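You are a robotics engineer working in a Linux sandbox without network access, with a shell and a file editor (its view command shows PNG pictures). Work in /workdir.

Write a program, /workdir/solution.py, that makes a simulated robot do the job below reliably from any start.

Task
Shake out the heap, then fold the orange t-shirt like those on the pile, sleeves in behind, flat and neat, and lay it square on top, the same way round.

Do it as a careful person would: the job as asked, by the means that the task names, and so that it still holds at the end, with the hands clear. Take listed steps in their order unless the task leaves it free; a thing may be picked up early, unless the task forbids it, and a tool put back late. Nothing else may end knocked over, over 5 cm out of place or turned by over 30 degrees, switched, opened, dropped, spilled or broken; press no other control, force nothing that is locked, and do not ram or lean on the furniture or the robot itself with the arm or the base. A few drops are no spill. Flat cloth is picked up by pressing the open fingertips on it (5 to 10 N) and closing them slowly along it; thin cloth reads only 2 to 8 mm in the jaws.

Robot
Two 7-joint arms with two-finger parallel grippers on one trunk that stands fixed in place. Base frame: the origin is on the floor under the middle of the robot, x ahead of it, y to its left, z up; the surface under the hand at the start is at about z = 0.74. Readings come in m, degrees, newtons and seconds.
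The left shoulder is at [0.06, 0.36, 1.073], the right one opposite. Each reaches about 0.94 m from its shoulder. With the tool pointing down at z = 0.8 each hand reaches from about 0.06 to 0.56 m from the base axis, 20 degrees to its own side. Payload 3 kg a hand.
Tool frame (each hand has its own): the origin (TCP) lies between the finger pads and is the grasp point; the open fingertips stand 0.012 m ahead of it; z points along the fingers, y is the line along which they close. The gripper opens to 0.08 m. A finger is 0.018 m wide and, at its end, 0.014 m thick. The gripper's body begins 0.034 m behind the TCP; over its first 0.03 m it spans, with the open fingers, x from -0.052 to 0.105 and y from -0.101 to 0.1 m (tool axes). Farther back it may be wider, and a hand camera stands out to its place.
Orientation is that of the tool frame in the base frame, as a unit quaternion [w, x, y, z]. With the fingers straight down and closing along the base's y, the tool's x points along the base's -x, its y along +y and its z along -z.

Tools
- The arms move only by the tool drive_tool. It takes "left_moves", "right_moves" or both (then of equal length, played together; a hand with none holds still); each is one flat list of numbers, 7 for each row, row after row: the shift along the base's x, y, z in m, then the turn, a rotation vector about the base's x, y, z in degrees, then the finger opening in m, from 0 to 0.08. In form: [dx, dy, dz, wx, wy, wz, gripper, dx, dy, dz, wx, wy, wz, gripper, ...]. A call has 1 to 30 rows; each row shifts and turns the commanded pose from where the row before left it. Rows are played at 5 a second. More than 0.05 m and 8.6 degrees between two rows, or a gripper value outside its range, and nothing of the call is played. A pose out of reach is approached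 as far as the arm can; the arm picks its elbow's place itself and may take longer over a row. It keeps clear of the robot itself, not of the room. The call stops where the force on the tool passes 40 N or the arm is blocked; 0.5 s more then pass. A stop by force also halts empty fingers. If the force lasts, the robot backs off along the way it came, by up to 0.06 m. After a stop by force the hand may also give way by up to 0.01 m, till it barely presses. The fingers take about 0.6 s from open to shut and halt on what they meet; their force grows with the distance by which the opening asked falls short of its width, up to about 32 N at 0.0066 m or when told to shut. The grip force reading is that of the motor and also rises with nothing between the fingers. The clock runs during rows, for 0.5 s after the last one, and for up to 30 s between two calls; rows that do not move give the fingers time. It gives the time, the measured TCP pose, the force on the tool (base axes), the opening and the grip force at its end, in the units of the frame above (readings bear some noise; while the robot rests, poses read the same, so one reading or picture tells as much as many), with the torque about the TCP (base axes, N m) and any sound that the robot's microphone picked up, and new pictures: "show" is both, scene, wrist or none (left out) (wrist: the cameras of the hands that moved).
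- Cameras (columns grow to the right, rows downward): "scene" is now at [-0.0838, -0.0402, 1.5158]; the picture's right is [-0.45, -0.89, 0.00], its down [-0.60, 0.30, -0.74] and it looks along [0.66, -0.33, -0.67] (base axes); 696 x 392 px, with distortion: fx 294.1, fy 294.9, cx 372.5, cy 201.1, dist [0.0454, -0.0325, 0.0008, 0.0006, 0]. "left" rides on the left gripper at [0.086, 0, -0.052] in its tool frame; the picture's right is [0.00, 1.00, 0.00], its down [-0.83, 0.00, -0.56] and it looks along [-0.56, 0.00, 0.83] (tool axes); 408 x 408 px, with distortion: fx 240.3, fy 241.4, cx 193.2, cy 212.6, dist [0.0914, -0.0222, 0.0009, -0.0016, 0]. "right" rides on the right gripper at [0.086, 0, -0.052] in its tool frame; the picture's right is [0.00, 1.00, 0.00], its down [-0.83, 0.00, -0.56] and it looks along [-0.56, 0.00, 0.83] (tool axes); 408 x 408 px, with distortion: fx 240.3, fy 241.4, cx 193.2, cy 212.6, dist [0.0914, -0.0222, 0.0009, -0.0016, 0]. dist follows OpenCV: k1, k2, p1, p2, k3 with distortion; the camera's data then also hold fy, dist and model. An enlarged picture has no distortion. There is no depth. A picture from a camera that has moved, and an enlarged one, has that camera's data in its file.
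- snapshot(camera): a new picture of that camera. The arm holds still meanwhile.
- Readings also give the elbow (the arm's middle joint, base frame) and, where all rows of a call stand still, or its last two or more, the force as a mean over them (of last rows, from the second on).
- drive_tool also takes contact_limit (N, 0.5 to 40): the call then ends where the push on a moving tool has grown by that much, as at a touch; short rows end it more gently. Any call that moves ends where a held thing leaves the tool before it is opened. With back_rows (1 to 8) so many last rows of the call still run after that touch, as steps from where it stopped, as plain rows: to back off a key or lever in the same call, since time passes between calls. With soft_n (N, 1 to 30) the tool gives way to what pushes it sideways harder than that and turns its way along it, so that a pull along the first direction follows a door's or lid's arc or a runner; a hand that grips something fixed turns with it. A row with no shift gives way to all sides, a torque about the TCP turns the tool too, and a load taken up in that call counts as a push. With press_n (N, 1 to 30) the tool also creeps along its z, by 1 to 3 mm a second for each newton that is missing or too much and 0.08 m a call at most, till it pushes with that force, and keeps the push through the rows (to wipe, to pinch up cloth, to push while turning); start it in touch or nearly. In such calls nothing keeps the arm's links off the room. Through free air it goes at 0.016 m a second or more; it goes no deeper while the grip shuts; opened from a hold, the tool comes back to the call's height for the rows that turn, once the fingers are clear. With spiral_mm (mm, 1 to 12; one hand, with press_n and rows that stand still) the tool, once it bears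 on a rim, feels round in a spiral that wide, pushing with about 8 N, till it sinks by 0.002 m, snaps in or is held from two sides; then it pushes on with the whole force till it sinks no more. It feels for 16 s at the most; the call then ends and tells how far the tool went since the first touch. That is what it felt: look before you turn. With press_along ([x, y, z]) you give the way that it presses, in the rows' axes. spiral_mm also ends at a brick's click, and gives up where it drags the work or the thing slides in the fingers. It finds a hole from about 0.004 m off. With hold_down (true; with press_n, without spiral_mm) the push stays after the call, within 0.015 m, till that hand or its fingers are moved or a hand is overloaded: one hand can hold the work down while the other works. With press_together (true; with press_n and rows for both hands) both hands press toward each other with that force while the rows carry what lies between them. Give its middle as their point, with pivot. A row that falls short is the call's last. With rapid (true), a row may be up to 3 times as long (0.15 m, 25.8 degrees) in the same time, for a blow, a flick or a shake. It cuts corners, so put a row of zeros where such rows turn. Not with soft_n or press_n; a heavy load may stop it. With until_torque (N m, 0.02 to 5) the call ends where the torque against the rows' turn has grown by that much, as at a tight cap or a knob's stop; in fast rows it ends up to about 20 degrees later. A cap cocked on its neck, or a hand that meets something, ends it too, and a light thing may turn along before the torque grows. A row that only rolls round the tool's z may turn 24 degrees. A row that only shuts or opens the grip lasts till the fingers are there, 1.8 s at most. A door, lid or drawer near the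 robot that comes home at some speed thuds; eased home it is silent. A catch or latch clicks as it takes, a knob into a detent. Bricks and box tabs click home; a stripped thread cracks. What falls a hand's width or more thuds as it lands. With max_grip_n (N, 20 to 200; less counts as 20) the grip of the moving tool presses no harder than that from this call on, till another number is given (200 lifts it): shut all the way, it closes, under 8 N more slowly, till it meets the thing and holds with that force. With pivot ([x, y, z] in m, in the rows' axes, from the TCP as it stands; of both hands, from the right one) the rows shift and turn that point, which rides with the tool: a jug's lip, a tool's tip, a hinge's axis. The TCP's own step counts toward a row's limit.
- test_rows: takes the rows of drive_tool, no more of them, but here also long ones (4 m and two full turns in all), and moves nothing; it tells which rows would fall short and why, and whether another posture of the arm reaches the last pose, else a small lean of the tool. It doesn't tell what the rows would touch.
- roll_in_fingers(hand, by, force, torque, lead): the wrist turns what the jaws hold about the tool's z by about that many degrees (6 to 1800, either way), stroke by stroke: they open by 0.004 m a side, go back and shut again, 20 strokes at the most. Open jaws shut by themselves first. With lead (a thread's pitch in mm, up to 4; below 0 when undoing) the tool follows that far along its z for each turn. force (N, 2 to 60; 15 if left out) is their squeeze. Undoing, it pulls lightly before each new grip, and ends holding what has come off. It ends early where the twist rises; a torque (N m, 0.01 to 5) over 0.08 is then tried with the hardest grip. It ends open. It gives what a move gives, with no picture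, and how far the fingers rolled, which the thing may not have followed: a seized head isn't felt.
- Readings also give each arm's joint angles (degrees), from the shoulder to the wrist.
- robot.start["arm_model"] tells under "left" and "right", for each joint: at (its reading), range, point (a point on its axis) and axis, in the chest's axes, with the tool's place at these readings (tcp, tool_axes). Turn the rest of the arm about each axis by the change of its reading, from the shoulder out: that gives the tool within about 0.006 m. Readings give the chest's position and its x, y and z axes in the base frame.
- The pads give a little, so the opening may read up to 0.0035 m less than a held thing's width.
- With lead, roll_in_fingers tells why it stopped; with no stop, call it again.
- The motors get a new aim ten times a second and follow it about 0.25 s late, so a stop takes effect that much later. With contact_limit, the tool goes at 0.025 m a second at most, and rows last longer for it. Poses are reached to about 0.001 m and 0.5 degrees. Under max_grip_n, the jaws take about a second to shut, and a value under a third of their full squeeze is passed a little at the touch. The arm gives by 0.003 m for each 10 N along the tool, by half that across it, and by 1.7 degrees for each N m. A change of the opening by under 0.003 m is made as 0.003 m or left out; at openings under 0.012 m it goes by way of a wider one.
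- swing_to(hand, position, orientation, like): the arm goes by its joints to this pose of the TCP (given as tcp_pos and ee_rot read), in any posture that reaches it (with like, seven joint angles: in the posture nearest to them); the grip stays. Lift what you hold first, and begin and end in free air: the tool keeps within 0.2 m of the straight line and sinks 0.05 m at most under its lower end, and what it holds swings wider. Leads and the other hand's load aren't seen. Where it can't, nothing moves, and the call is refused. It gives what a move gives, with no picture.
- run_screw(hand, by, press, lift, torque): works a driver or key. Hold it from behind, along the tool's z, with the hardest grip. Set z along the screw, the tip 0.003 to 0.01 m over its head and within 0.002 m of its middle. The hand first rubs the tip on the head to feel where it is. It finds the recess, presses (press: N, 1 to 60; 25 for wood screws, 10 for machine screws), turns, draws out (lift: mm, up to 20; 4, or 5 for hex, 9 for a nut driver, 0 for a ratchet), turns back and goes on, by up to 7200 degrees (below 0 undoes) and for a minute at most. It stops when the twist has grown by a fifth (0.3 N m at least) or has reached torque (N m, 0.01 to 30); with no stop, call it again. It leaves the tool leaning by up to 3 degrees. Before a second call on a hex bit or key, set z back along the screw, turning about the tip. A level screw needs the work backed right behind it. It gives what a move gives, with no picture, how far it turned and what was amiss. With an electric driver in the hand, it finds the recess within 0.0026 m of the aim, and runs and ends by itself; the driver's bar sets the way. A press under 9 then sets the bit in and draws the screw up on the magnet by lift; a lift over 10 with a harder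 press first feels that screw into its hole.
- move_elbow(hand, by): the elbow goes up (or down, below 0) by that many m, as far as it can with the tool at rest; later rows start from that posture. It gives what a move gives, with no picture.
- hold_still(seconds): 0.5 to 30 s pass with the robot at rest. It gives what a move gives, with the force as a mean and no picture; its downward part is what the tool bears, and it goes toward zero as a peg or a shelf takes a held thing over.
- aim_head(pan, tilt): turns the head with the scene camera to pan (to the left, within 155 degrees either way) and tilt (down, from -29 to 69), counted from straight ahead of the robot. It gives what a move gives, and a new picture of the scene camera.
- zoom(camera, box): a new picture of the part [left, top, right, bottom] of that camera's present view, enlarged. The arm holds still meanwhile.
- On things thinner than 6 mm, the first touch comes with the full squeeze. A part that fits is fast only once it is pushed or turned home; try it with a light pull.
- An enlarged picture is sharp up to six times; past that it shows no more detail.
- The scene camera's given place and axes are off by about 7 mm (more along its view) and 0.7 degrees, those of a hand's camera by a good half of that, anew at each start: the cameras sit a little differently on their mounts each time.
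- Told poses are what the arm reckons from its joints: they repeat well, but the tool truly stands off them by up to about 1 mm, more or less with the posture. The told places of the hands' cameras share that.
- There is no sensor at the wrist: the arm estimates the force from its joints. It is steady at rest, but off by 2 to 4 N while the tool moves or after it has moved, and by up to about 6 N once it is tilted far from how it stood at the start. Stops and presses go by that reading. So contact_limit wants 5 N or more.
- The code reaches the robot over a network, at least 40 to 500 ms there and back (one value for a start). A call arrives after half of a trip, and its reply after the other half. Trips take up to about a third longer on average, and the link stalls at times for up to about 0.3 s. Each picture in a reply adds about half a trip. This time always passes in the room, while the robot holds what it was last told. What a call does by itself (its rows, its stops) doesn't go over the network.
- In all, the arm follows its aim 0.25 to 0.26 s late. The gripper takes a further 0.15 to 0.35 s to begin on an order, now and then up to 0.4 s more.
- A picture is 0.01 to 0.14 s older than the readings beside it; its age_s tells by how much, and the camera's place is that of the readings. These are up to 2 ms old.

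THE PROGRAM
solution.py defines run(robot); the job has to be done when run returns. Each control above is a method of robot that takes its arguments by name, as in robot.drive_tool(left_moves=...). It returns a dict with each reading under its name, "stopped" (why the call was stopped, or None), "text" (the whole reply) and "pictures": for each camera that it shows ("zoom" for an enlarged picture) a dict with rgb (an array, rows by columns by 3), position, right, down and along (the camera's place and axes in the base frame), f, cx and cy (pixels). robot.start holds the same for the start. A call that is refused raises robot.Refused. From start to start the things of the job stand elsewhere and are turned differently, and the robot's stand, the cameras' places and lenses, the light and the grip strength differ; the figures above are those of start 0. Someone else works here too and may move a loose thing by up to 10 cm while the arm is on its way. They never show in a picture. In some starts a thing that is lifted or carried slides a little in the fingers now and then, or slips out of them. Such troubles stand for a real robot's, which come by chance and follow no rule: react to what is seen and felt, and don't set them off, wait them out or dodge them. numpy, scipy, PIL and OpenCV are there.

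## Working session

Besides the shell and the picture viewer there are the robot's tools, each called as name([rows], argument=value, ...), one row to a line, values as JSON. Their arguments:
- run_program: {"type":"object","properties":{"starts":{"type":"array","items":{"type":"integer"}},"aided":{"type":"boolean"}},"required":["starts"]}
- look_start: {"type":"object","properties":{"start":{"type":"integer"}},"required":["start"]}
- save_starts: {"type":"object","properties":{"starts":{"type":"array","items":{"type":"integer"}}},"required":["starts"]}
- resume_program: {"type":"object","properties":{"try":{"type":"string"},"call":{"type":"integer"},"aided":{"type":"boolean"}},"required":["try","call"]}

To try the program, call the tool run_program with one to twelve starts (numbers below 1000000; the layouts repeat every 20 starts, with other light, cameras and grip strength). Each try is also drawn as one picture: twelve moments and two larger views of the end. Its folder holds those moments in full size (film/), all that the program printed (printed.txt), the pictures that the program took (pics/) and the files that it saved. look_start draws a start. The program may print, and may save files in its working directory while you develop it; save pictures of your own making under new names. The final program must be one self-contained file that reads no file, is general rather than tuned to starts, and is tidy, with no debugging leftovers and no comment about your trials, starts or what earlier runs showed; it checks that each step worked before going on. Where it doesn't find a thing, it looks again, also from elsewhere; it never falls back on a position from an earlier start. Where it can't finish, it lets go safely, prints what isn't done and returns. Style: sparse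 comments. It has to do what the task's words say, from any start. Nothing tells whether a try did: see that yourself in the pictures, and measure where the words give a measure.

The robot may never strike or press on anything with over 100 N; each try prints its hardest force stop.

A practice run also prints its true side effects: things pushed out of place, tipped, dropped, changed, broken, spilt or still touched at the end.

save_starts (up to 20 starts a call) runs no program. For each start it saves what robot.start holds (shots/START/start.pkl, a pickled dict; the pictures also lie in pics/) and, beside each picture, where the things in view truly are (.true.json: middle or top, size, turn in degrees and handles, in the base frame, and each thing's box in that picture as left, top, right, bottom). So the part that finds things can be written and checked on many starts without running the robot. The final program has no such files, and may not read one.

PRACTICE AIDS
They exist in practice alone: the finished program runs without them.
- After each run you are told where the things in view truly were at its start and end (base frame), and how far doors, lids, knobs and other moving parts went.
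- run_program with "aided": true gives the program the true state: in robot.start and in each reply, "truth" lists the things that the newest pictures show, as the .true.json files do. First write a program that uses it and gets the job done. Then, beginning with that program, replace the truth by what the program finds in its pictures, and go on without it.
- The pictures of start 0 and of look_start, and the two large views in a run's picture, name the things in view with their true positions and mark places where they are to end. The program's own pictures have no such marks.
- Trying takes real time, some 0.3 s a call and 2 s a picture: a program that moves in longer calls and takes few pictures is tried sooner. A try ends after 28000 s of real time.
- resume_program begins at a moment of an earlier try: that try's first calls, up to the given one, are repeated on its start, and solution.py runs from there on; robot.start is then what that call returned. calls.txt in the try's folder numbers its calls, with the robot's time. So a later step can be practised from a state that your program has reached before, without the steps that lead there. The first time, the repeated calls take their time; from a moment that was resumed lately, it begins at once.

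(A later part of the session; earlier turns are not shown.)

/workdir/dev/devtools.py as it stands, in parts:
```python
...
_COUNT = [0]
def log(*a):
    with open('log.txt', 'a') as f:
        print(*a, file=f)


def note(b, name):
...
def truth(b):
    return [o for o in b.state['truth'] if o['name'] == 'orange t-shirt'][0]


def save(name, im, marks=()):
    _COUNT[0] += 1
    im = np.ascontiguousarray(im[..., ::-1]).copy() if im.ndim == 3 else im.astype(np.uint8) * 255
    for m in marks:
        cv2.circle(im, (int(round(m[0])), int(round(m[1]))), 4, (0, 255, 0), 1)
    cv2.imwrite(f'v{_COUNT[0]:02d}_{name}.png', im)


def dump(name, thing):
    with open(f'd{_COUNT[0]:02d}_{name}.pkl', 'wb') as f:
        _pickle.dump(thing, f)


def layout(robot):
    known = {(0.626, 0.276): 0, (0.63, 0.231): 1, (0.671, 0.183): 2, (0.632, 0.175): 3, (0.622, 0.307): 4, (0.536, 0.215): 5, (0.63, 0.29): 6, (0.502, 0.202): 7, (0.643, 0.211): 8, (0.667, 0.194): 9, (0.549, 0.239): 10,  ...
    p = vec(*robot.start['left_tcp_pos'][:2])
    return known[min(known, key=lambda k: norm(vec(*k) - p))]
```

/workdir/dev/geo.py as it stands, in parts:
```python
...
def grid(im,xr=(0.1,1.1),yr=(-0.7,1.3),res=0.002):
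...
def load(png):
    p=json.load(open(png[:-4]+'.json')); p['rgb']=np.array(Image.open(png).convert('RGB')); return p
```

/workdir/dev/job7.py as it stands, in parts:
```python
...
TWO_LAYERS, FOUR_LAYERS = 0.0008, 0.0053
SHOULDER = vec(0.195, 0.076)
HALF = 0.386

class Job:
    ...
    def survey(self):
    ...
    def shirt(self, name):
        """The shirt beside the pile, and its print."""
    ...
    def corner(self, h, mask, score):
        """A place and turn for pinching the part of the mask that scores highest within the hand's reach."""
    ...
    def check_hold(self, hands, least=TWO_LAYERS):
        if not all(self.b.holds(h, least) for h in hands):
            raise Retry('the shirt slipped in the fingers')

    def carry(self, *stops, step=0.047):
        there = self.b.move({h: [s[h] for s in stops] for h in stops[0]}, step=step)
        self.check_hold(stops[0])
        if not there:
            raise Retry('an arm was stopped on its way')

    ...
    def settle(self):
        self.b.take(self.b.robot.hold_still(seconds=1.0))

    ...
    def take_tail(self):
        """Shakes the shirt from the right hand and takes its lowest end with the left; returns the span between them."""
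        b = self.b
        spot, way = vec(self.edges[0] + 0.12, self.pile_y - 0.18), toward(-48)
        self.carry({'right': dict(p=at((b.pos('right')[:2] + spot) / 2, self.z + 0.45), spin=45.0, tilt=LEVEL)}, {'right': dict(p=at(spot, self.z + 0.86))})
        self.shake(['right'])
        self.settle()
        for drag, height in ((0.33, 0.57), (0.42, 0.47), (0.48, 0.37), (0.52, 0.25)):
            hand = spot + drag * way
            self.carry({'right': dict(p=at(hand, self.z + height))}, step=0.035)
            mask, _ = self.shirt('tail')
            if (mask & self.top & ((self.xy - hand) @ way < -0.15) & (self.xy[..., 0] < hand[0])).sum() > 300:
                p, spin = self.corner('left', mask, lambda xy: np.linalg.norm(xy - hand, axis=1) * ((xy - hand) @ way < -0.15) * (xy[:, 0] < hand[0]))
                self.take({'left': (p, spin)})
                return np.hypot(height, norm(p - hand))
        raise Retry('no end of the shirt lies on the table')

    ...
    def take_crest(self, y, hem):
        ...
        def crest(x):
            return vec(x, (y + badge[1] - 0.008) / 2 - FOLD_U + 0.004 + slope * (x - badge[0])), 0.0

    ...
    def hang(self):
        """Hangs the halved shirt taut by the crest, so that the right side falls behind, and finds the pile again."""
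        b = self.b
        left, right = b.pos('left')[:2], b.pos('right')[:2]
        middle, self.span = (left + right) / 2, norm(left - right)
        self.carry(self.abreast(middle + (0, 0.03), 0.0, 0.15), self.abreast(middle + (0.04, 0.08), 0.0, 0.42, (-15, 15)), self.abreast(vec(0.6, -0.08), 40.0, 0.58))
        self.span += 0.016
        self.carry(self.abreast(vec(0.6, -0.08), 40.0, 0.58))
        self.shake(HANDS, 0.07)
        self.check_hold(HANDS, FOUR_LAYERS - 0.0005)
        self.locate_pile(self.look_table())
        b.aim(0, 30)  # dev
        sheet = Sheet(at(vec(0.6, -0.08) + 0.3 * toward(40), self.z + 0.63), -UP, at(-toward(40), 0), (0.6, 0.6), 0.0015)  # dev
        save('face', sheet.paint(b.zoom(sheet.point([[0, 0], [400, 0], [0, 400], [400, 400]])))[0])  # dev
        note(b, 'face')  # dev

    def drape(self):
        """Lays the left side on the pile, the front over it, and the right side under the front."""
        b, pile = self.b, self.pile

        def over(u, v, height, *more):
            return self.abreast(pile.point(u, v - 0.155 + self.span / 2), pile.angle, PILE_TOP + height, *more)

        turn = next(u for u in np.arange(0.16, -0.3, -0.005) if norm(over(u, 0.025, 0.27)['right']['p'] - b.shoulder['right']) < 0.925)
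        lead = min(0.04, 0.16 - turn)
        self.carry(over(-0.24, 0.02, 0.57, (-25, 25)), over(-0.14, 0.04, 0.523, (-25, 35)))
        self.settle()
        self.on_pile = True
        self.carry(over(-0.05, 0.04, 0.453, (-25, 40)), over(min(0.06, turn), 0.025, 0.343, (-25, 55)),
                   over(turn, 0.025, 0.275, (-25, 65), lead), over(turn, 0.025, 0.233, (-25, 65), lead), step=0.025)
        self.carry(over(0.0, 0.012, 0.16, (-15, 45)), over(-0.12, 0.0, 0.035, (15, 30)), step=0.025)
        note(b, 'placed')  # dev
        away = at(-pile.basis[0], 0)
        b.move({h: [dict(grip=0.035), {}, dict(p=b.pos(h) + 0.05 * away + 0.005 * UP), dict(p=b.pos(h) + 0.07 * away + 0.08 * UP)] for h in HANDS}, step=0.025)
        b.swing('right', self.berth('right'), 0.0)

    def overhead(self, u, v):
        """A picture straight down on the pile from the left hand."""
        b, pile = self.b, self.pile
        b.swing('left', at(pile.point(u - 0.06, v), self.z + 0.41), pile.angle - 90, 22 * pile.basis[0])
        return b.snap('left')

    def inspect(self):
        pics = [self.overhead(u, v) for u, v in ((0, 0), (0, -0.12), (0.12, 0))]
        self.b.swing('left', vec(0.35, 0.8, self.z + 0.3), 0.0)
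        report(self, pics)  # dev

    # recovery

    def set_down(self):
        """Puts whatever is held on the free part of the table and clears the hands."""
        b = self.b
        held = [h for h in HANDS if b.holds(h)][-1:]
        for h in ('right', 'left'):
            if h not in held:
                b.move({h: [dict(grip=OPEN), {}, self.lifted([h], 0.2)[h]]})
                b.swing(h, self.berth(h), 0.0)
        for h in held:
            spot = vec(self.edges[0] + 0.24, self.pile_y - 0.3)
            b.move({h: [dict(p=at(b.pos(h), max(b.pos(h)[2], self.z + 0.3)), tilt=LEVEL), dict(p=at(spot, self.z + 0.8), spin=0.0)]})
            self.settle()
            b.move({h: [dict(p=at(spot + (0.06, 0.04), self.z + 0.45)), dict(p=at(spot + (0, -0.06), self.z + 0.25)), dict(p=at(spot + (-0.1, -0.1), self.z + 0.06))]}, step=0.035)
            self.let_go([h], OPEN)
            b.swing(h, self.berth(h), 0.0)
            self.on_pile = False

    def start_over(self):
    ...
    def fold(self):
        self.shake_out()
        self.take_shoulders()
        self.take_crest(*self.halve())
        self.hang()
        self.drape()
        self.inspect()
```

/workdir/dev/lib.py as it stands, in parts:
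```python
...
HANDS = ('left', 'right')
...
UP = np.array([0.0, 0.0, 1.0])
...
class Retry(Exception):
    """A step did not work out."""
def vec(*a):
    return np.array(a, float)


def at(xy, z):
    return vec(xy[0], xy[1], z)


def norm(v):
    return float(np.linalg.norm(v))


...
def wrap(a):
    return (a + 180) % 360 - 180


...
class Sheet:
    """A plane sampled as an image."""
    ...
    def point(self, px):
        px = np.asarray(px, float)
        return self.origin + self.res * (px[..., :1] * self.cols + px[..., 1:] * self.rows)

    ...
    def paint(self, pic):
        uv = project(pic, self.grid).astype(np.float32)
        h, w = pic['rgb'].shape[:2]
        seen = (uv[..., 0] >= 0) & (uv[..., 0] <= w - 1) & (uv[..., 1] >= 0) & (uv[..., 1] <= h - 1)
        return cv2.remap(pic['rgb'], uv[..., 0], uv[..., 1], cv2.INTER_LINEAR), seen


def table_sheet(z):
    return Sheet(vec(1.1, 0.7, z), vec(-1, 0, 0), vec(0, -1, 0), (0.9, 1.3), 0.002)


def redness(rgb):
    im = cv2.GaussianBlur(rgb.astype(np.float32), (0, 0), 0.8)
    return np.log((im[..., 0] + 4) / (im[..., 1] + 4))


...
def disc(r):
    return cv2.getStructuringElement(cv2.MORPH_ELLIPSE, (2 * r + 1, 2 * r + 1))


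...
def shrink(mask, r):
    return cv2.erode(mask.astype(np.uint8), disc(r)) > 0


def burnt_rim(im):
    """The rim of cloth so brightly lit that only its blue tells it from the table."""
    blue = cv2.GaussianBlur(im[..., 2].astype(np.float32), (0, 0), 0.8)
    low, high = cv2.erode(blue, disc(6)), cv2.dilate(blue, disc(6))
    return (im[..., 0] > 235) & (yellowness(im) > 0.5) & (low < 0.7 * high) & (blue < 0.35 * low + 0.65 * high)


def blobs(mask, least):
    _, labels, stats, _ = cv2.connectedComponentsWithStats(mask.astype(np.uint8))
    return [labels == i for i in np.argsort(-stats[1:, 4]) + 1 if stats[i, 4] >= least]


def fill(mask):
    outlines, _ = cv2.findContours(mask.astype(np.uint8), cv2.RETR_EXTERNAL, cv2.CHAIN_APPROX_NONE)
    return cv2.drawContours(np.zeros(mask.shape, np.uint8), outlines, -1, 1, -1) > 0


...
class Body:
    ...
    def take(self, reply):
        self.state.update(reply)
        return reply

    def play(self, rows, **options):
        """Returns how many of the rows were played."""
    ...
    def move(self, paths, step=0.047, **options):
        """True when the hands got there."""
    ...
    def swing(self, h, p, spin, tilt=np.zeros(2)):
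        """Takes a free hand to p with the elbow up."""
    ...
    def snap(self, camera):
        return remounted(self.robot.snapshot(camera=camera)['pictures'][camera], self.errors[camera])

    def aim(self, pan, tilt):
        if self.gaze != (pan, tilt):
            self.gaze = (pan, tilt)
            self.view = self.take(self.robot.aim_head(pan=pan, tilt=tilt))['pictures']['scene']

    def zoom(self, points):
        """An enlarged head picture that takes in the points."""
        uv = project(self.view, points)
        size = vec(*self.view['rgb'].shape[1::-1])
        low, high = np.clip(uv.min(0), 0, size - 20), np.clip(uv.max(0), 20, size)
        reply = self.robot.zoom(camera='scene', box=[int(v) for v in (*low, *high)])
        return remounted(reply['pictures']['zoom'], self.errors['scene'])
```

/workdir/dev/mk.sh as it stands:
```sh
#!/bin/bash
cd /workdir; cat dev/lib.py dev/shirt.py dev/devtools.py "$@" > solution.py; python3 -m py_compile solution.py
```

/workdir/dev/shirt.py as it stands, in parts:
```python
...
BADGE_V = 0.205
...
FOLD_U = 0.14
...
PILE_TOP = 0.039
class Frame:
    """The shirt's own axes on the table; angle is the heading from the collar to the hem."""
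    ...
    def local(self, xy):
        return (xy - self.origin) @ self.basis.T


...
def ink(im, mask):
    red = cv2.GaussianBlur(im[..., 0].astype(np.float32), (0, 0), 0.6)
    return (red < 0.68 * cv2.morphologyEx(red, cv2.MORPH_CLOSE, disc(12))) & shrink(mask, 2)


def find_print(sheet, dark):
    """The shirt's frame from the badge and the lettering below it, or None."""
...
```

View /tmp/a.png

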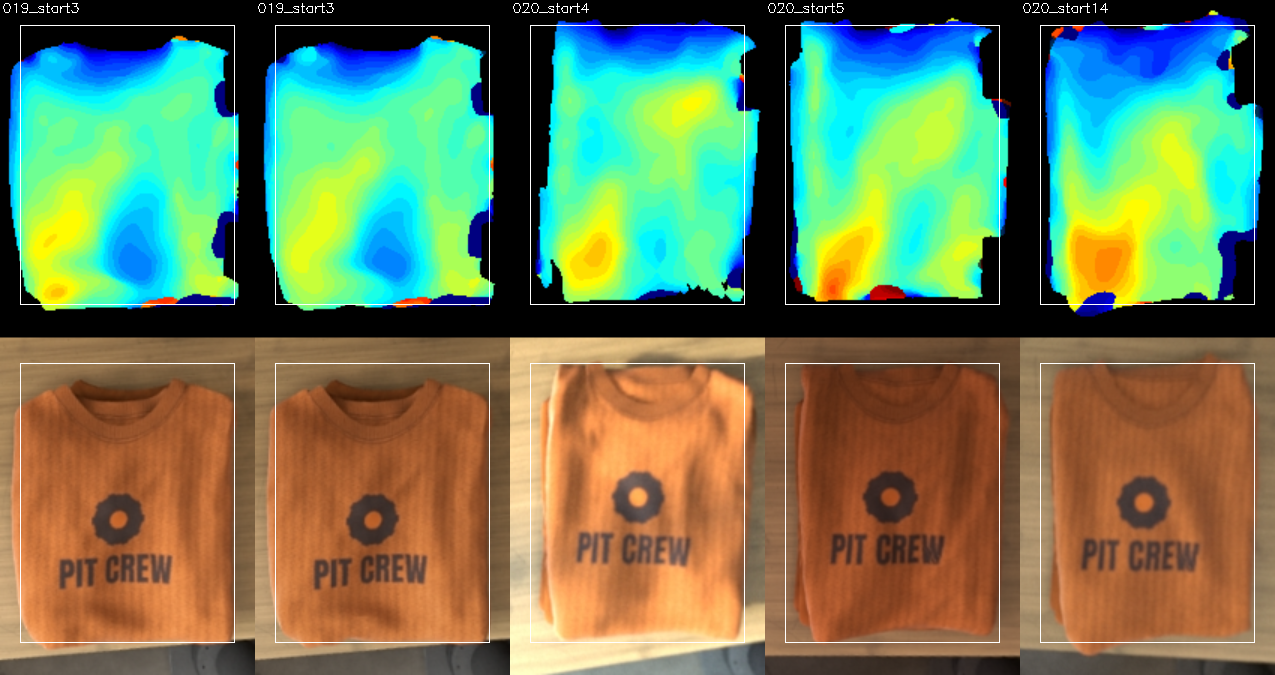

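View /tmp/b.png

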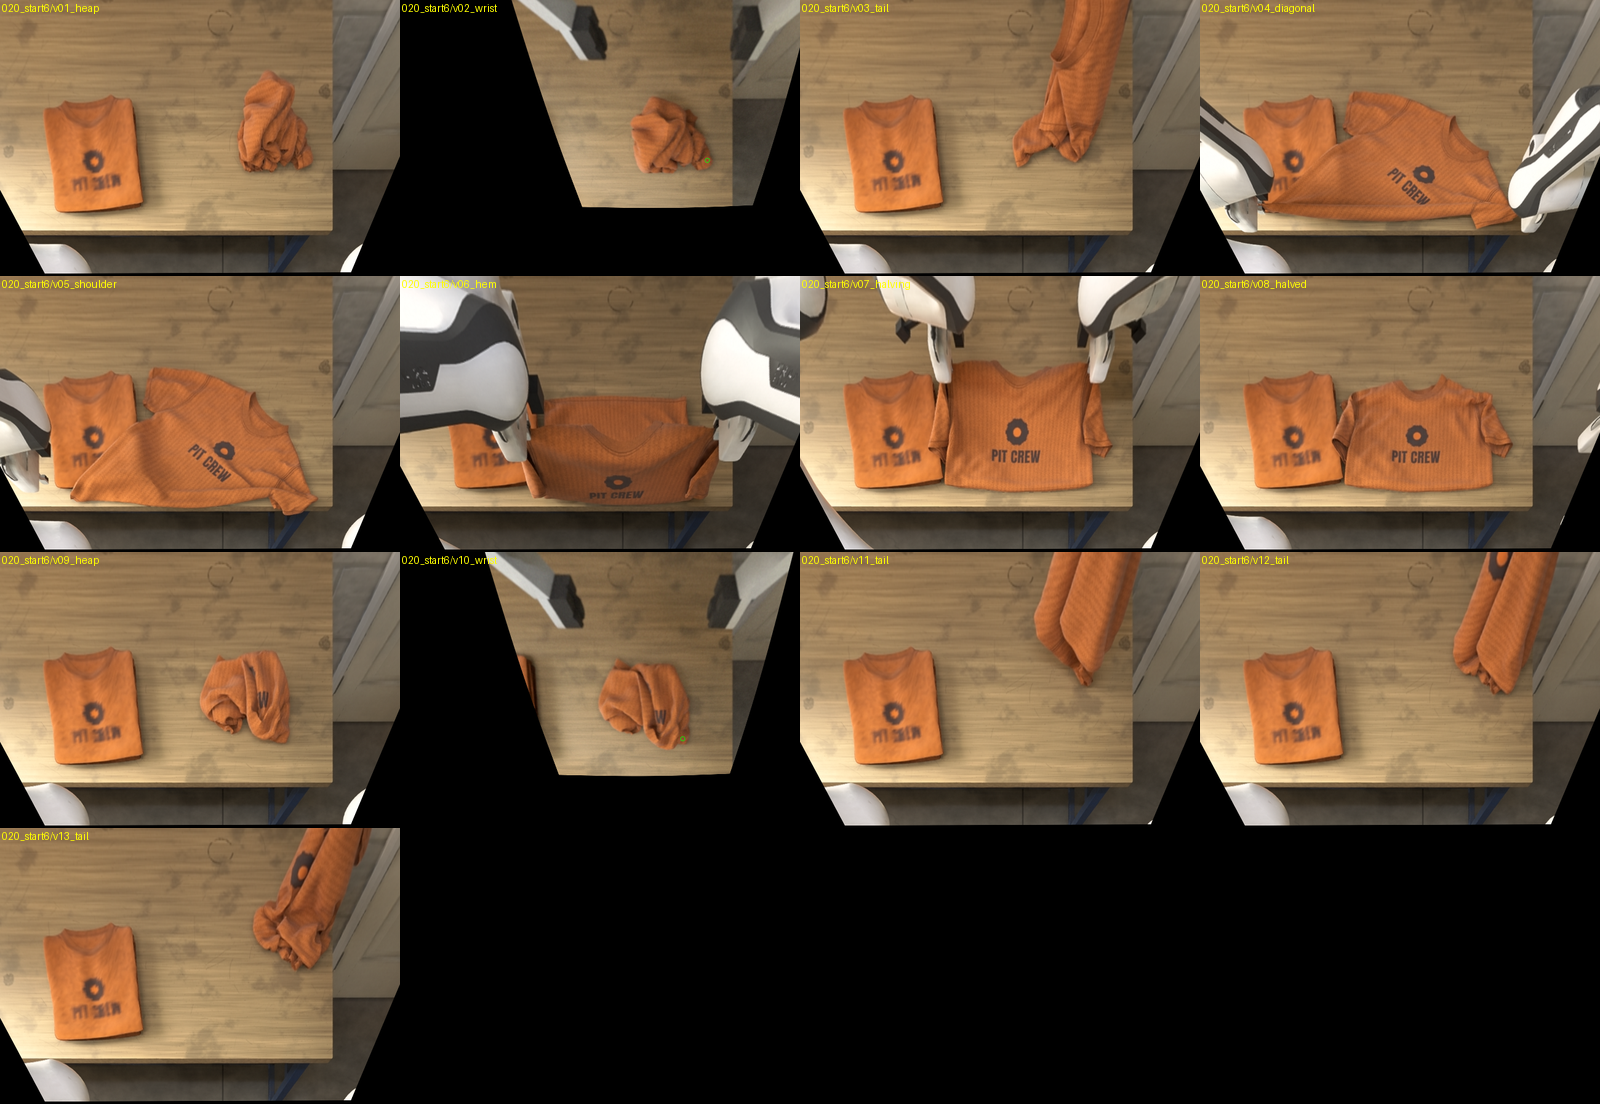

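```bash
cd /workdir; cp dev/job7.py dev/job8.py; python3 - <<'E'
s=open('dev/job8.py').read()
def rep(a,b):
    global s
    assert s.count(a)==1,a
    s=s.replace(a,b)
rep("HALF = 0.386","HALF = 0.378")
rep("- FOLD_U + 0.004 + slope","- FOLD_U + 0.002 + slope")
rep("v - 0.155 + self.span","v - 0.159 + self.span")
rep("np.arange(0.16, -0.3, -0.005)","np.arange(0.17, -0.3, -0.005)"); rep("min(0.04, 0.16 - turn)","min(0.04, 0.17 - turn)")
rep("over(-0.24, 0.02, 0.57, (-25, 25)), over(-0.14, 0.04, 0.523, (-25, 35))","over(-0.23, 0.02, 0.57, (-25, 25)), over(-0.125, 0.04, 0.525, (-25, 35))")
rep("over(-0.05, 0.04, 0.453, (-25, 40)), over(min(0.06, turn), 0.025, 0.343, (-25, 55))","over(-0.035, 0.04, 0.455, (-25, 40)), over(min(0.075, turn), 0.025, 0.345, (-25, 55))")
rep("over(turn, 0.025, 0.275, (-25, 65), lead), over(turn, 0.025, 0.233, (-25, 65), lead)","over(turn, 0.025, 0.28, (-25, 65), lead), over(turn, 0.025, 0.235, (-25, 65), lead)")
rep("self.check_hold(HANDS, FOUR_LAYERS - 0.0005)","self.check_hold(['left'], FOUR_LAYERS - 0.0008)")
a=s.index("        for drag, height in ((0.33"); b=s.index("        raise Retry('no end of the shirt")
s=s[:a]+'''        hand = spot + 0.33 * way
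        trailing = ((self.xy - hand) @ way < -0.15) & (self.xy[..., 0] < hand[0])
        for height in (0.57, 0.43, 0.29):
            if height < 0.57:
                self.carry({'right': dict(p=at(spot, self.z + height + 0.29))})
                self.settle()
            self.carry({'right': dict(p=at(hand, self.z + height))}, step=0.035)
            tail = self.shirt('tail', 0)[0] & trailing
            if (tail & self.top).sum() > 300:
                p, spin = self.corner('left', tail, lambda xy: np.linalg.norm(xy - hand, axis=1))
                self.take({'left': (p, spin)})
                return np.hypot(height, norm(p - hand))
'''+s[b:]
s=s.replace("self.shirt('tail', 0)","self.shirt('tail')")
a=s.index("    def overhead("); b=s.index("    # recovery")
s=s[:a]+'''    def overhead(self, u, v):
        """A picture down on the pile from the left hand."""
        b, pile = self.b, self.pile
        b.swing('left', at(pile.point(u - 0.06, v), self.z + 0.41), pile.angle - 90, 22 * pile.basis[0])
        return b.snap('left')

    def pat(self, spots):
        b = self.b
        above = [at(self.pile.point(*s), self.z + 0.14) for s in spots]
        b.swing('left', above[0], 0.0)
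        for p in above:
            b.move({'left': [dict(p=p, grip=0.03), dict(p=p - 0.053 * UP)]})
            b.play({'left': [[0] * 6 + [0.03]] * 9}, press_n=15)
            b.move({'left': [dict(p=p)]}, step=0.025)

    def flatten(self):
        """Presses down what stands up and returns what is amiss with the fold."""
        for left in (2, 1, 0):
            pics = [self.overhead(u, v) for u, v in ((-0.11, 0), (0, -0.12), (0.12, 0), (0, 0.1))]
            stack = Stack(self.pile, self.z + PILE_TOP, pics)
            report(self, pics, stack)  # dev
            bumps = stack.bumps()
            if stack.misplaced() or not bumps or not left:
                break
            self.pat(bumps)
        self.b.swing('left', vec(0.35, 0.8, self.z + 0.3), 0.0)
        return stack.misplaced() or stack.uneven()

'''+s[b:]
rep("        self.inspect()\n","        fault = self.flatten()\n        if fault:\n            raise Retry(fault)\n")
open('dev/job8.py','w').write(s)
E
cat > dev/stack.py <<'E'


class Stack:
    """The shirt on the pile, measured in the pile's frame from pictures taken above it."""

    def __init__(self, pile, top, pics):
        def level(height):
            return Sheet(at(pile.point(0.22, 0.26), top + height), at(-pile.basis[1], 0), at(-pile.basis[0], 0), (0.52, 0.44), 0.002)

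        self.u, self.v = pile.local(level(0).grid[..., :2]).transpose(2, 0, 1)
        self.inner = (abs(self.u) < 0.12) & (self.v > -0.162) & (self.v < 0.1)
        heights = np.arange(-0.01, 0.08, 0.002)
        scores = np.array([self.agreement(level(h), pics) for h in heights])
        self.height = cv2.medianBlur(heights[scores.argmax(0)].astype(np.float32), 5)
        self.sure = shrink(scores.max(0) > 0.3, 2)
        self.shapes = [self.cloth(*level(0.014).paint(pic)) for pic in pics]
        sheet = level(np.median(self.height[np.hypot(self.u, self.v + 0.05) < 0.06]))
        prints = [find_print(sheet, ink(sheet.paint(pic)[0], shape)) for pic, shape in zip(pics, self.shapes)]
        self.prints = [(*pile.local(p.point(0, BADGE_V)), wrap(p.angle - 180 - pile.angle)) for p in prints if p]

    @staticmethod
    def agreement(sheet, pics):
        """How alike the fine pattern is in all pictures, where they are cast on the sheet."""
        total = power = 0
        for pic in pics:
            im, seen = sheet.paint(pic)
            grey = np.log(im.astype(np.float32).sum(-1) + 10)
            fine = (cv2.GaussianBlur(grey, (0, 0), 0.7) - cv2.GaussianBlur(grey, (0, 0), 4)) * shrink(seen, 6)
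            fine /= np.sqrt(cv2.GaussianBlur(fine ** 2, (0, 0), 2) + 1e-5)
            total, power = total + fine, power + fine ** 2
        return cv2.GaussianBlur(total ** 2 - power, (0, 0), 4.5) / (cv2.GaussianBlur(power, (0, 0), 4.5) + 1e-6) / (len(pics) - 1)

    def cloth(self, im, seen):
        red = redness(im)
        table = seen & (abs(self.u) > 0.19) & (self.v > -0.1)
        found = blobs(fill(seen & ((red > np.median(red[table]) + 0.2) | burnt_rim(im))), 1000)
        return found[0] if found else self.inner

    def edges(self):
        """How far the cloth reaches to the right, near, left and far side, each seen from above that side."""
        return [np.percentile(w[shape], 99.8) for w, shape in zip((-self.u, -self.v, self.u, self.v), self.shapes)]

    def misplaced(self):
        if not self.prints:
            return 'the print does not show on top'
        u, v, turn = np.median(self.prints, 0)
        if abs(u) > 0.02 or abs(v + 0.026) > 0.02 or abs(turn) > 6:
            return 'the shirt does not lie square on the pile'
        if (self.edges() > vec(0.162, 0.203, 0.162, 0.2)).any():
            return 'the shirt sticks out over the pile'
        return None

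    def bumps(self):
        height, spots = self.height * (self.inner & self.sure), []
        while height.max() > 0.035 and len(spots) < 5:
            peak = np.unravel_index(np.argmax(cv2.GaussianBlur(height, (0, 0), 2) + (height > 0.035)), height.shape)
            spots.append((self.u[peak], self.v[peak]))
            height[np.hypot(self.u - spots[-1][0], self.v - spots[-1][1]) < 0.045] = 0
        return spots

    def uneven(self):
        heights = self.height[self.inner & self.sure]
        if len(heights) > 1000 and (np.percentile(heights, 98) > 0.044 or np.mean(heights < 0.007) > 0.08):
            return 'the shirt does not lie flat'
        return None
E
cat > dev/e8.py <<'E'


def report(job, pics, stack):
    b, pile = job.b, job.pile
    _COUNT[0] += 1
    dump('final', dict(pics=pics, z=job.z, pile=(pile.origin, pile.angle), truth=b.state.get('truth')))
    h = stack.height[stack.inner & stack.sure]
    log('STACK edges', np.round(stack.edges(), 3), 'print', np.median(stack.prints, 0).round(3).tolist() if stack.prints else None, 'h', np.percentile(h, [2, 50, 98]).round(3), 'bumps', len(stack.bumps()), stack.misplaced(), stack.uneven())


def finish(job):
    b, pile = job.b, job.pile
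    b.aim(30, 45)
    sheet = Sheet(at(pile.point(0.22, 0.26), job.z + 0.052), at(-pile.basis[1], 0), at(-pile.basis[0], 0), (0.52, 0.44), 0.001)
    im = sheet.paint(b.zoom(sheet.point([[0, 0], [440, 0], [0, 520], [440, 520]])))[0].copy()
    cv2.rectangle(im, (220 - 143, 260 - 186), (220 + 143, 260 + 186), (0, 255, 255), 1)
    save('final', im)
    if b.state.get('truth'):
        t = truth(b)
        log('RESULT', {k: pile.local(np.array(t[k])[..., :2]).round(3).tolist() for k in ('corners', 'own_corners', 'neck')}, 'top', round(t['top_z'] - 0.779, 3))


def attempts(job, first=0, count=2):
    import traceback
    try:
        for attempt in range(first, count):
            try:
                if attempt:
                    job.start_over()
                job.fold()
                break
            except Retry as why:
                note(job.b, f'RETRY {why}')
                if job.on_pile:
                    break
        finish(job)
    except Exception:
        log(traceback.format_exc())


def run(robot):
    job = Job(robot)
    log('layout', layout(robot))
    job.survey()
    attempts(job)
E
sed -i 's#cat dev/lib.py dev/shirt.py dev/devtools.py#cat dev/lib.py dev/shirt.py dev/stack.py dev/devtools.py#' dev/mk.sh; dev/mk.sh dev/job8.py dev/e8.py
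cat > /tmp/p.py <<'E'
import sys,glob,pickle,time; sys.path.insert(0,'/workdir')
import numpy as np, cv2, solution as S
for f in sorted(glob.glob('runs/017*/d*_final.pkl')+glob.glob('runs/019*/d*_final.pkl')+glob.glob('runs/020*/d*_final.pkl')):
    d=pickle.load(open(f,'rb')); p=d['pics']; t=time.time(); pile=S.Frame(*d['pile'])
    st=S.Stack(pile,d['z']+S.PILE_TOP,[p[0],p[1],p[2],p[0]]); h=st.height[st.inner&st.sure]
    print(f[5:16],np.round(st.edges(),3),np.median(st.prints,0).round(3),len(st.prints),'neck',pile.local(np.array(d['truth'][0]['neck'][:2])).round(3),np.percentile(h,[2,50,98]).round(3),round(len(h)/st.inner.sum(),2),np.round(st.bumps(),2).tolist(),st.misplaced(),st.uneven(),round(time.time()-t,1))
E
python3 /tmp/p.py
```

```text
017_start1/ [0.156 0.178 0.156 0.17 ] [ 3.000e-03 -1.500e-02 -5.143e+00] 4 neck [-0.02   0.146] [0.016 0.028 0.048] 1.0 [[0.11, -0.12], [0.11, -0.06], [0.06, -0.15], [-0.01, 0.07], [-0.11, 0.07]] None the shirt does not lie flat 1.2
017_start10 [0.15  0.206 0.162 0.16 ] [ 0.013 -0.036  1.548] 4 neck [0.008 0.134] [0.008 0.026 0.044] 1.0 [[-0.11, -0.08], [0.11, -0.15], [0.09, -0.09], [0.09, -0.03], [0.1, 0.02]] the shirt sticks out over the pile None 1.1
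017_start12 [0.146 0.192 0.156 0.164] [ 0.013 -0.02   0.42 ] 4 neck [0.008 0.147] [0.012 0.03  0.05 ] 1.0 [[0.11, -0.15], [-0.1, -0.14], [0.1, -0.1], [0.02, -0.15], [0.11, -0.04]] None the shirt does not lie flat 1.1
017_start3/ [0.142 0.186 0.154 0.16 ] [ 0.013 -0.021  1.773] 4 neck [0.009 0.14 ] [0.012 0.024 0.048] 1.0 [[0.1, -0.15], [0.11, -0.1], [0.05, -0.15], [0.06, -0.06], [-0.12, -0.13]] None the shirt does not lie flat 1.1
019_start3/ [0.142 0.186 0.156 0.162] [ 0.013 -0.021  2.04 ] 4 neck [0.009 0.14 ] [0.01  0.024 0.036] 1.0 [[0.09, -0.09], [0.09, -0.15]] None None 1.0
019_start3/ [0.142 0.186 0.154 0.162] [ 0.014 -0.022  2.409] 4 neck [0.009 0.14 ] [0.01  0.024 0.032] 1.0 [[-0.12, -0.1]] None None 1.0
020_start14 [0.148 0.192 0.14  0.19 ] [ 0.005 -0.    -2.892] 4 neck [-0.009  0.19 ] [0.012 0.026 0.042] 1.0 [[0.05, -0.12], [0.1, -0.09], [0.02, -0.07], [0.1, -0.15], [0.02, -0.16]] the shirt does not lie square on the pile None 1.1
020_start4/ [0.152 0.18  0.142 0.184] [ 3.0000e-03  6.0000e-03 -1.6551e+01] 4 neck [-0.007  0.188] [0.016 0.024 0.038] 1.0 [[0.06, -0.12], [0.09, -0.16]] the shirt does not lie square on the pile None 1.1
020_start5/ [0.152 0.178 0.14  0.184] [ 0.002  0.007 -1.309] 4 neck [-0.008  0.187] [0.016 0.026 0.04 ] 1.0 [[0.08, -0.15], [0.05, -0.1], [0.01, -0.16], [-0.12, -0.13]] the shirt does not lie square on the pile None 1.1
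```

```bash
cd /workdir; cat > /tmp/p.py <<'E'
import sys,glob,pickle,time; sys.path.insert(0,'/workdir')
import numpy as np, cv2, solution as S
out=[]
for f in glob.glob('runs/020_start4/d*_final.pkl')+glob.glob('runs/017_start1/d*_final.pkl'):
    d=pickle.load(open(f,'rb')); p=d['pics']; pile=S.Frame(*d['pile'])
    st=S.Stack(pile,d['z']+S.PILE_TOP,[p[0],p[1],p[2],p[0]]); print(np.round(st.prints,3))
    sh=S.Sheet(S.at(pile.point(0.22,0.26),d['z']+0.064),S.at(-pile.basis[1],0),S.at(-pile.basis[0],0),(0.52,0.44),0.002)
    for q,m in zip(p,st.shapes):
        im=sh.paint(q)[0]; k=S.ink(im,m); v=im[...,::-1].copy(); v[k]=(0,255,0); v[m^S.shrink(m,1)]=(255,0,0); out.append(v)
cv2.imwrite('/tmp/a.png',np.hstack(out))
E
python3 /tmp/p.py
```

```text
[[ 3.0000e-03  6.0000e-03 -1.7913e+01]
 [ 3.0000e-03  7.0000e-03 -1.5189e+01]
 [ 3.0000e-03  7.0000e-03 -6.5530e+00]
 [ 3.0000e-03  6.0000e-03 -1.7913e+01]]
[[ 3.000e-03 -1.500e-02 -4.784e+00]
 [ 3.000e-03 -1.400e-02 -6.319e+00]
 [ 3.000e-03 -1.500e-02 -5.502e+00]
 [ 3.000e-03 -1.500e-02 -4.784e+00]]
```

View /tmp/a.png

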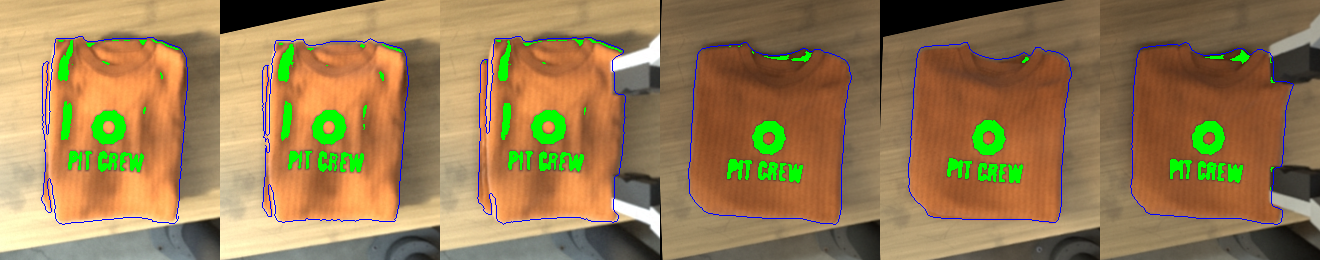

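```bash
cd /workdir; python3 - <<'E'
s=open('dev/shirt.py').read()
s=s.replace("""    return (red < 0.68 * cv2.morphologyEx(red, cv2.MORPH_CLOSE, disc(12))) & shrink(mask, 2)
""","""    hue = redness(im)
    return (red < 0.68 * cv2.morphologyEx(red, cv2.MORPH_CLOSE, disc(12))) & (hue < np.median(hue[mask]) - 0.06) & shrink(mask, 2)
""")
open('dev/shirt.py','w').write(s)
s=open('dev/stack.py').read()
s=s.replace("abs(v + 0.026) > 0.02","abs(v + 0.016) > 0.018").replace("abs(u) > 0.02 ","abs(u - 0.003) > 0.02 ")
open('dev/stack.py','w').write(s)
E
dev/mk.sh dev/job8.py dev/e8.py
cat > /tmp/p.py <<'E'
import sys,glob,pickle,time; sys.path.insert(0,'/workdir')
import numpy as np, cv2, solution as S
np.set_printoptions(suppress=True)
def old(im,mask):
    red = cv2.GaussianBlur(im[..., 0].astype(np.float32), (0, 0), 0.6)
    return (red < 0.68 * cv2.morphologyEx(red, cv2.MORPH_CLOSE, S.disc(12))) & S.shrink(mask, 2)
for f in sorted(glob.glob('runs/017*/d*_final.pkl')+glob.glob('runs/020*/d*_final.pkl')):
    d=pickle.load(open(f,'rb')); p=d['pics']; pile=S.Frame(*d['pile'])
    st=S.Stack(pile,d['z']+S.PILE_TOP,[p[0],p[1],p[2],p[0]]); print(f[5:16],np.round(st.prints,1)[:3,2])
for f in sorted(glob.glob('runs/01[4-9]*/d*_halved.pkl')+glob.glob('runs/02*/d*_halved.pkl')):
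    d=pickle.load(open(f,'rb')); sh=S.table_sheet(d['z']); im,seen=sh.paint(d['pic']); m=S.blobs(S.fill((S.redness(im)>d['wood']+0.18)&seen&~d['pile']),1000)[0]
    a,b=S.find_print(sh,old(im,m)),S.find_print(sh,S.ink(im,m))
    print(f[5:16],a and round(S.wrap(a.angle-180),1),b and round(S.wrap(b.angle-180),1),old(im,m).sum(),S.ink(im,m).sum(),end=' | ')
E
python3 /tmp/p.py
```

```text
017_start1/ [-5.  -6.7 -5.5]
017_start10 [ 1.6 -1.7  1.6]
017_start12 [ 0.7 -3.   0.1]
017_start3/ [ 1.5 -1.5  1.3]
020_start14 [-3.1 -3.7 -3.2]
020_start4/ [-2.8 -3.4 -3.3]
020_start5/ [-1.3 -2.3 -1.8]
014_start1/ 0.2 0.1 2046 1835 | 014_start10 -0.3 -0.7 2200 1729 | 014_start3/ -0.1 -0.7 2225 1663 | 014_start7/ -2.7 -3.0 1709 1676 | 015_start1/ -1.4 -1.5 1857 1599 | 015_start10 -1.2 -1.4 1941 1631 | 015_start3/ 4.1 3.9 2369 1652 | 015_start7/ -3.5 -3.6 1498 1440 | 016_start1/ -7.2 -7.5 2069 1627 | 016_start10 -5.0 -4.9 2722 1619 | 016_start3/ -5.4 -5.4 2483 1579 | 016_start7/ -0.8 -0.9 1828 1586 | 017_start1/ -1.2 -1.3 2091 1716 | 017_start10 -3.1 -3.7 2382 1627 | 017_start12 -0.9 -1.0 3199 1578 | 017_start3/ -2.4 -2.4 2365 1584 | 020_start14 -3.9 -4.2 1881 1609 | 020_start4/ -2.4 -2.9 3983 1586 | 020_start5/ -1.5 -1.9 2475 1599 | 020_start6/ -2.1 -2.5 2248 1593 | 
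```

```bash
cd /workdir; cat > dev/e9.py <<'E'


def run(robot):
    job = Job(robot)
    n = layout(robot)
    log('layout', n)
    job.survey()
    odd = {11: (0.0, 0.0), 13: (0.03, 0.03), 15: (-0.04, 0.02), 16: (-0.03, -0.02)}
    if n in odd:
        def first():
            del job.take_heap
            mask, _ = job.shirt('heap')
            p = job.xy[mask].mean(0) + vec(-0.03, 0.01) + odd[n]
            job.b.swing('right', at(p, job.z + 0.25), 0.0)
            job.take({'right': (p, 0.0)}, above=0.05)
        job.take_heap = first
    attempts(job)
E
dev/mk.sh dev/job8.py dev/e8.py dev/e9.py
```

```text
(no output)
```

run_program(starts=[11,13,15,16,0,2,8,9], aided=true)

```text
start 11: the program ran to its end; ended at 126 s after 60 calls; force stops 0; side effects: work tee is still touched; picture: runs/021_start11/film.png
truly, at the start (base frame, m): orange t-shirt middle [0.649, -0.212, 0.784], its own corners (two of the hem, then the upper outer ends) [[0.742, -0.205, 0.743], [0.638, -0.231, 0.742], [0.729, -0.087, 0.752], [0.717, -0.272, 0.741]], the middle of its top edge [0.539, -0.181, 0.744], 12% lying open; folded orange t-shirt middle [0.587, 0.368, 0.769], turned -94.0 degrees; folded orange t-shirt middle [0.604, 0.366, 0.749], turned -97.0 degrees
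truly, at the end (base frame, m): orange t-shirt middle [0.653, -0.156, 0.849], its own corners (two of the hem, then the upper outer ends) [[0.74, -0.046, 0.742], [0.629, -0.149, 0.875], [0.584, -0.189, 0.741], [0.684, -0.049, 0.743]], the middle of its top edge [0.569, -0.073, 0.899], 13% lying open

start 13: the program ran to its end; ended at 387 s after 181 calls; force stops 0; side effects: none; picture: runs/021_start13/film.png
truly, at the start (base frame, m): orange t-shirt middle [0.632, -0.167, 0.784], its own corners (two of the hem, then the upper outer ends) [[0.538, -0.175, 0.743], [0.642, -0.149, 0.742], [0.551, -0.292, 0.752], [0.563, -0.108, 0.741]], the middle of its top edge [0.741, -0.199, 0.744], 12% lying open; folded orange t-shirt middle [0.594, 0.395, 0.769], turned -84.0 degrees; folded orange t-shirt middle [0.608, 0.407, 0.749], turned -86.0 degrees
truly, at the end (base frame, m): orange t-shirt middle [0.567, 0.386, 0.791], its own corners (two of the hem, then the upper outer ends) [[0.672, 0.402, 0.783], [0.703, 0.347, 0.791], [0.659, 0.408, 0.792], [0.619, 0.347, 0.78]], the middle of its top edge [0.745, 0.412, 0.781], 30% lying open

start 15: the program ran to its end; ended at 107 s after 56 calls; force stops 0; side effects: work tee is still touched; picture: runs/021_start15/film.png
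truly, at the start (base frame, m): orange t-shirt middle [0.649, -0.212, 0.784], its own corners (two of the hem, then the upper outer ends) [[0.742, -0.205, 0.743], [0.638, -0.231, 0.742], [0.729, -0.087, 0.752], [0.717, -0.272, 0.741]], the middle of its top edge [0.539, -0.181, 0.744], 12% lying open; folded orange t-shirt middle [0.568, 0.382, 0.769], turned -84.0 degrees; folded orange t-shirt middle [0.583, 0.392, 0.749], turned -87.0 degrees
truly, at the end (base frame, m): orange t-shirt middle [0.69, -0.185, 0.855], its own corners (two of the hem, then the upper outer ends) [[0.767, -0.134, 0.742], [0.746, -0.21, 0.839], [0.655, -0.084, 0.743], [0.534, -0.155, 0.742]], the middle of its top edge [0.644, -0.154, 0.744], 12% lying open; folded orange t-shirt middle [0.568, 0.382, 0.769], turned -84.0 degrees; folded orange t-shirt middle [0.583, 0.392, 0.749], turned -87.0 degrees

start 16: the program ran to its end; ended at 514 s after 234 calls; force stops 0; side effects: none; picture: runs/021_start16/film.png
truly, at the start (base frame, m): orange t-shirt middle [0.632, -0.167, 0.784], its own corners (two of the hem, then the upper outer ends) [[0.538, -0.175, 0.743], [0.642, -0.149, 0.742], [0.551, -0.292, 0.752], [0.563, -0.108, 0.741]], the middle of its top edge [0.741, -0.199, 0.744], 12% lying open; folded orange t-shirt middle [0.586, 0.352, 0.769], turned -83.0 degrees; folded orange t-shirt middle [0.601, 0.366, 0.749], turned -85.0 degrees
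truly, at the end (base frame, m): orange t-shirt middle [0.552, 0.349, 0.791], its own corners (two of the hem, then the upper outer ends) [[0.625, 0.343, 0.781], [0.667, 0.331, 0.786], [0.647, 0.376, 0.787], [0.601, 0.33, 0.786]], the middle of its top edge [0.726, 0.374, 0.781], 30% lying open

start 0: the program ran to its end; ended at 221 s after 112 calls; force stops 0; side effects: none; picture: runs/021_start0/film.png
truly, at the start (base frame, m): orange t-shirt middle [0.632, -0.167, 0.784], its own corners (two of the hem, then the upper outer ends) [[0.538, -0.175, 0.743], [0.642, -0.149, 0.742], [0.551, -0.292, 0.752], [0.563, -0.108, 0.741]], the middle of its top edge [0.741, -0.199, 0.744], 12% lying open; folded orange t-shirt middle [0.582, 0.372, 0.769], turned -95.0 degrees; folded orange t-shirt middle [0.599, 0.369, 0.749], turned -98.0 degrees
truly, at the end (base frame, m): orange t-shirt middle [0.57, 0.372, 0.791], its own corners (two of the hem, then the upper outer ends) [[0.668, 0.349, 0.788], [0.702, 0.286, 0.787], [0.658, 0.383, 0.791], [0.633, 0.32, 0.78]], the middle of its top edge [0.751, 0.351, 0.781], 30% lying open

start 2: the program ran to its end; ended at 192 s after 83 calls; force stops 0; side effects: none; picture: runs/021_start2/film.png
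truly, at the start (base frame, m): orange t-shirt middle [0.649, -0.212, 0.784], its own corners (two of the hem, then the upper outer ends) [[0.742, -0.205, 0.743], [0.638, -0.231, 0.742], [0.729, -0.087, 0.752], [0.717, -0.272, 0.741]], the middle of its top edge [0.539, -0.181, 0.744], 12% lying open; folded orange t-shirt middle [0.582, 0.358, 0.769], turned -99.0 degrees; folded orange t-shirt middle [0.598, 0.359, 0.749], turned -102.0 degrees
truly, at the end (base frame, m): orange t-shirt middle [0.551, 0.359, 0.792], its own corners (two of the hem, then the upper outer ends) [[0.643, 0.332, 0.781], [0.672, 0.26, 0.792], [0.63, 0.38, 0.789], [0.605, 0.309, 0.781]], the middle of its top edge [0.739, 0.326, 0.781], 30% lying open

start 8: the program ran to its end; ended at 241 s after 118 calls; force stops 0; side effects: none; picture: runs/021_start8/film.png
truly, at the start (base frame, m): orange t-shirt middle [0.632, -0.167, 0.784], its own corners (two of the hem, then the upper outer ends) [[0.538, -0.175, 0.743], [0.642, -0.149, 0.742], [0.551, -0.292, 0.752], [0.563, -0.108, 0.741]], the middle of its top edge [0.741, -0.199, 0.744], 12% lying open; folded orange t-shirt middle [0.58, 0.391, 0.769], turned -85.0 degrees; folded orange t-shirt middle [0.595, 0.401, 0.749], turned -88.0 degrees
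truly, at the end (base frame, m): orange t-shirt middle [0.569, 0.391, 0.791], its own corners (two of the hem, then the upper outer ends) [[0.681, 0.387, 0.782], [0.699, 0.333, 0.793], [0.646, 0.408, 0.798], [0.639, 0.345, 0.787]], the middle of its top edge [0.744, 0.403, 0.781], 30% lying open

start 9: the program ran to its end; ended at 265 s after 118 calls; force stops 0; side effects: none; picture: runs/021_start9/film.png
truly, at the start (base frame, m): orange t-shirt middle [0.632, -0.167, 0.784], its own corners (two of the hem, then the upper outer ends) [[0.538, -0.175, 0.743], [0.642, -0.149, 0.742], [0.551, -0.292, 0.752], [0.563, -0.108, 0.741]], the middle of its top edge [0.741, -0.199, 0.744], 12% lying open; folded orange t-shirt middle [0.569, 0.391, 0.769], turned -85.0 degrees; folded orange t-shirt middle [0.584, 0.402, 0.749], turned -87.0 degrees
truly, at the end (base frame, m): orange t-shirt middle [0.558, 0.387, 0.79], its own corners (two of the hem, then the upper outer ends) [[0.688, 0.414, 0.787], [0.684, 0.34, 0.788], [0.629, 0.418, 0.797], [0.62, 0.343, 0.78]], the middle of its top edge [0.74, 0.404, 0.781], 30% lying open
```

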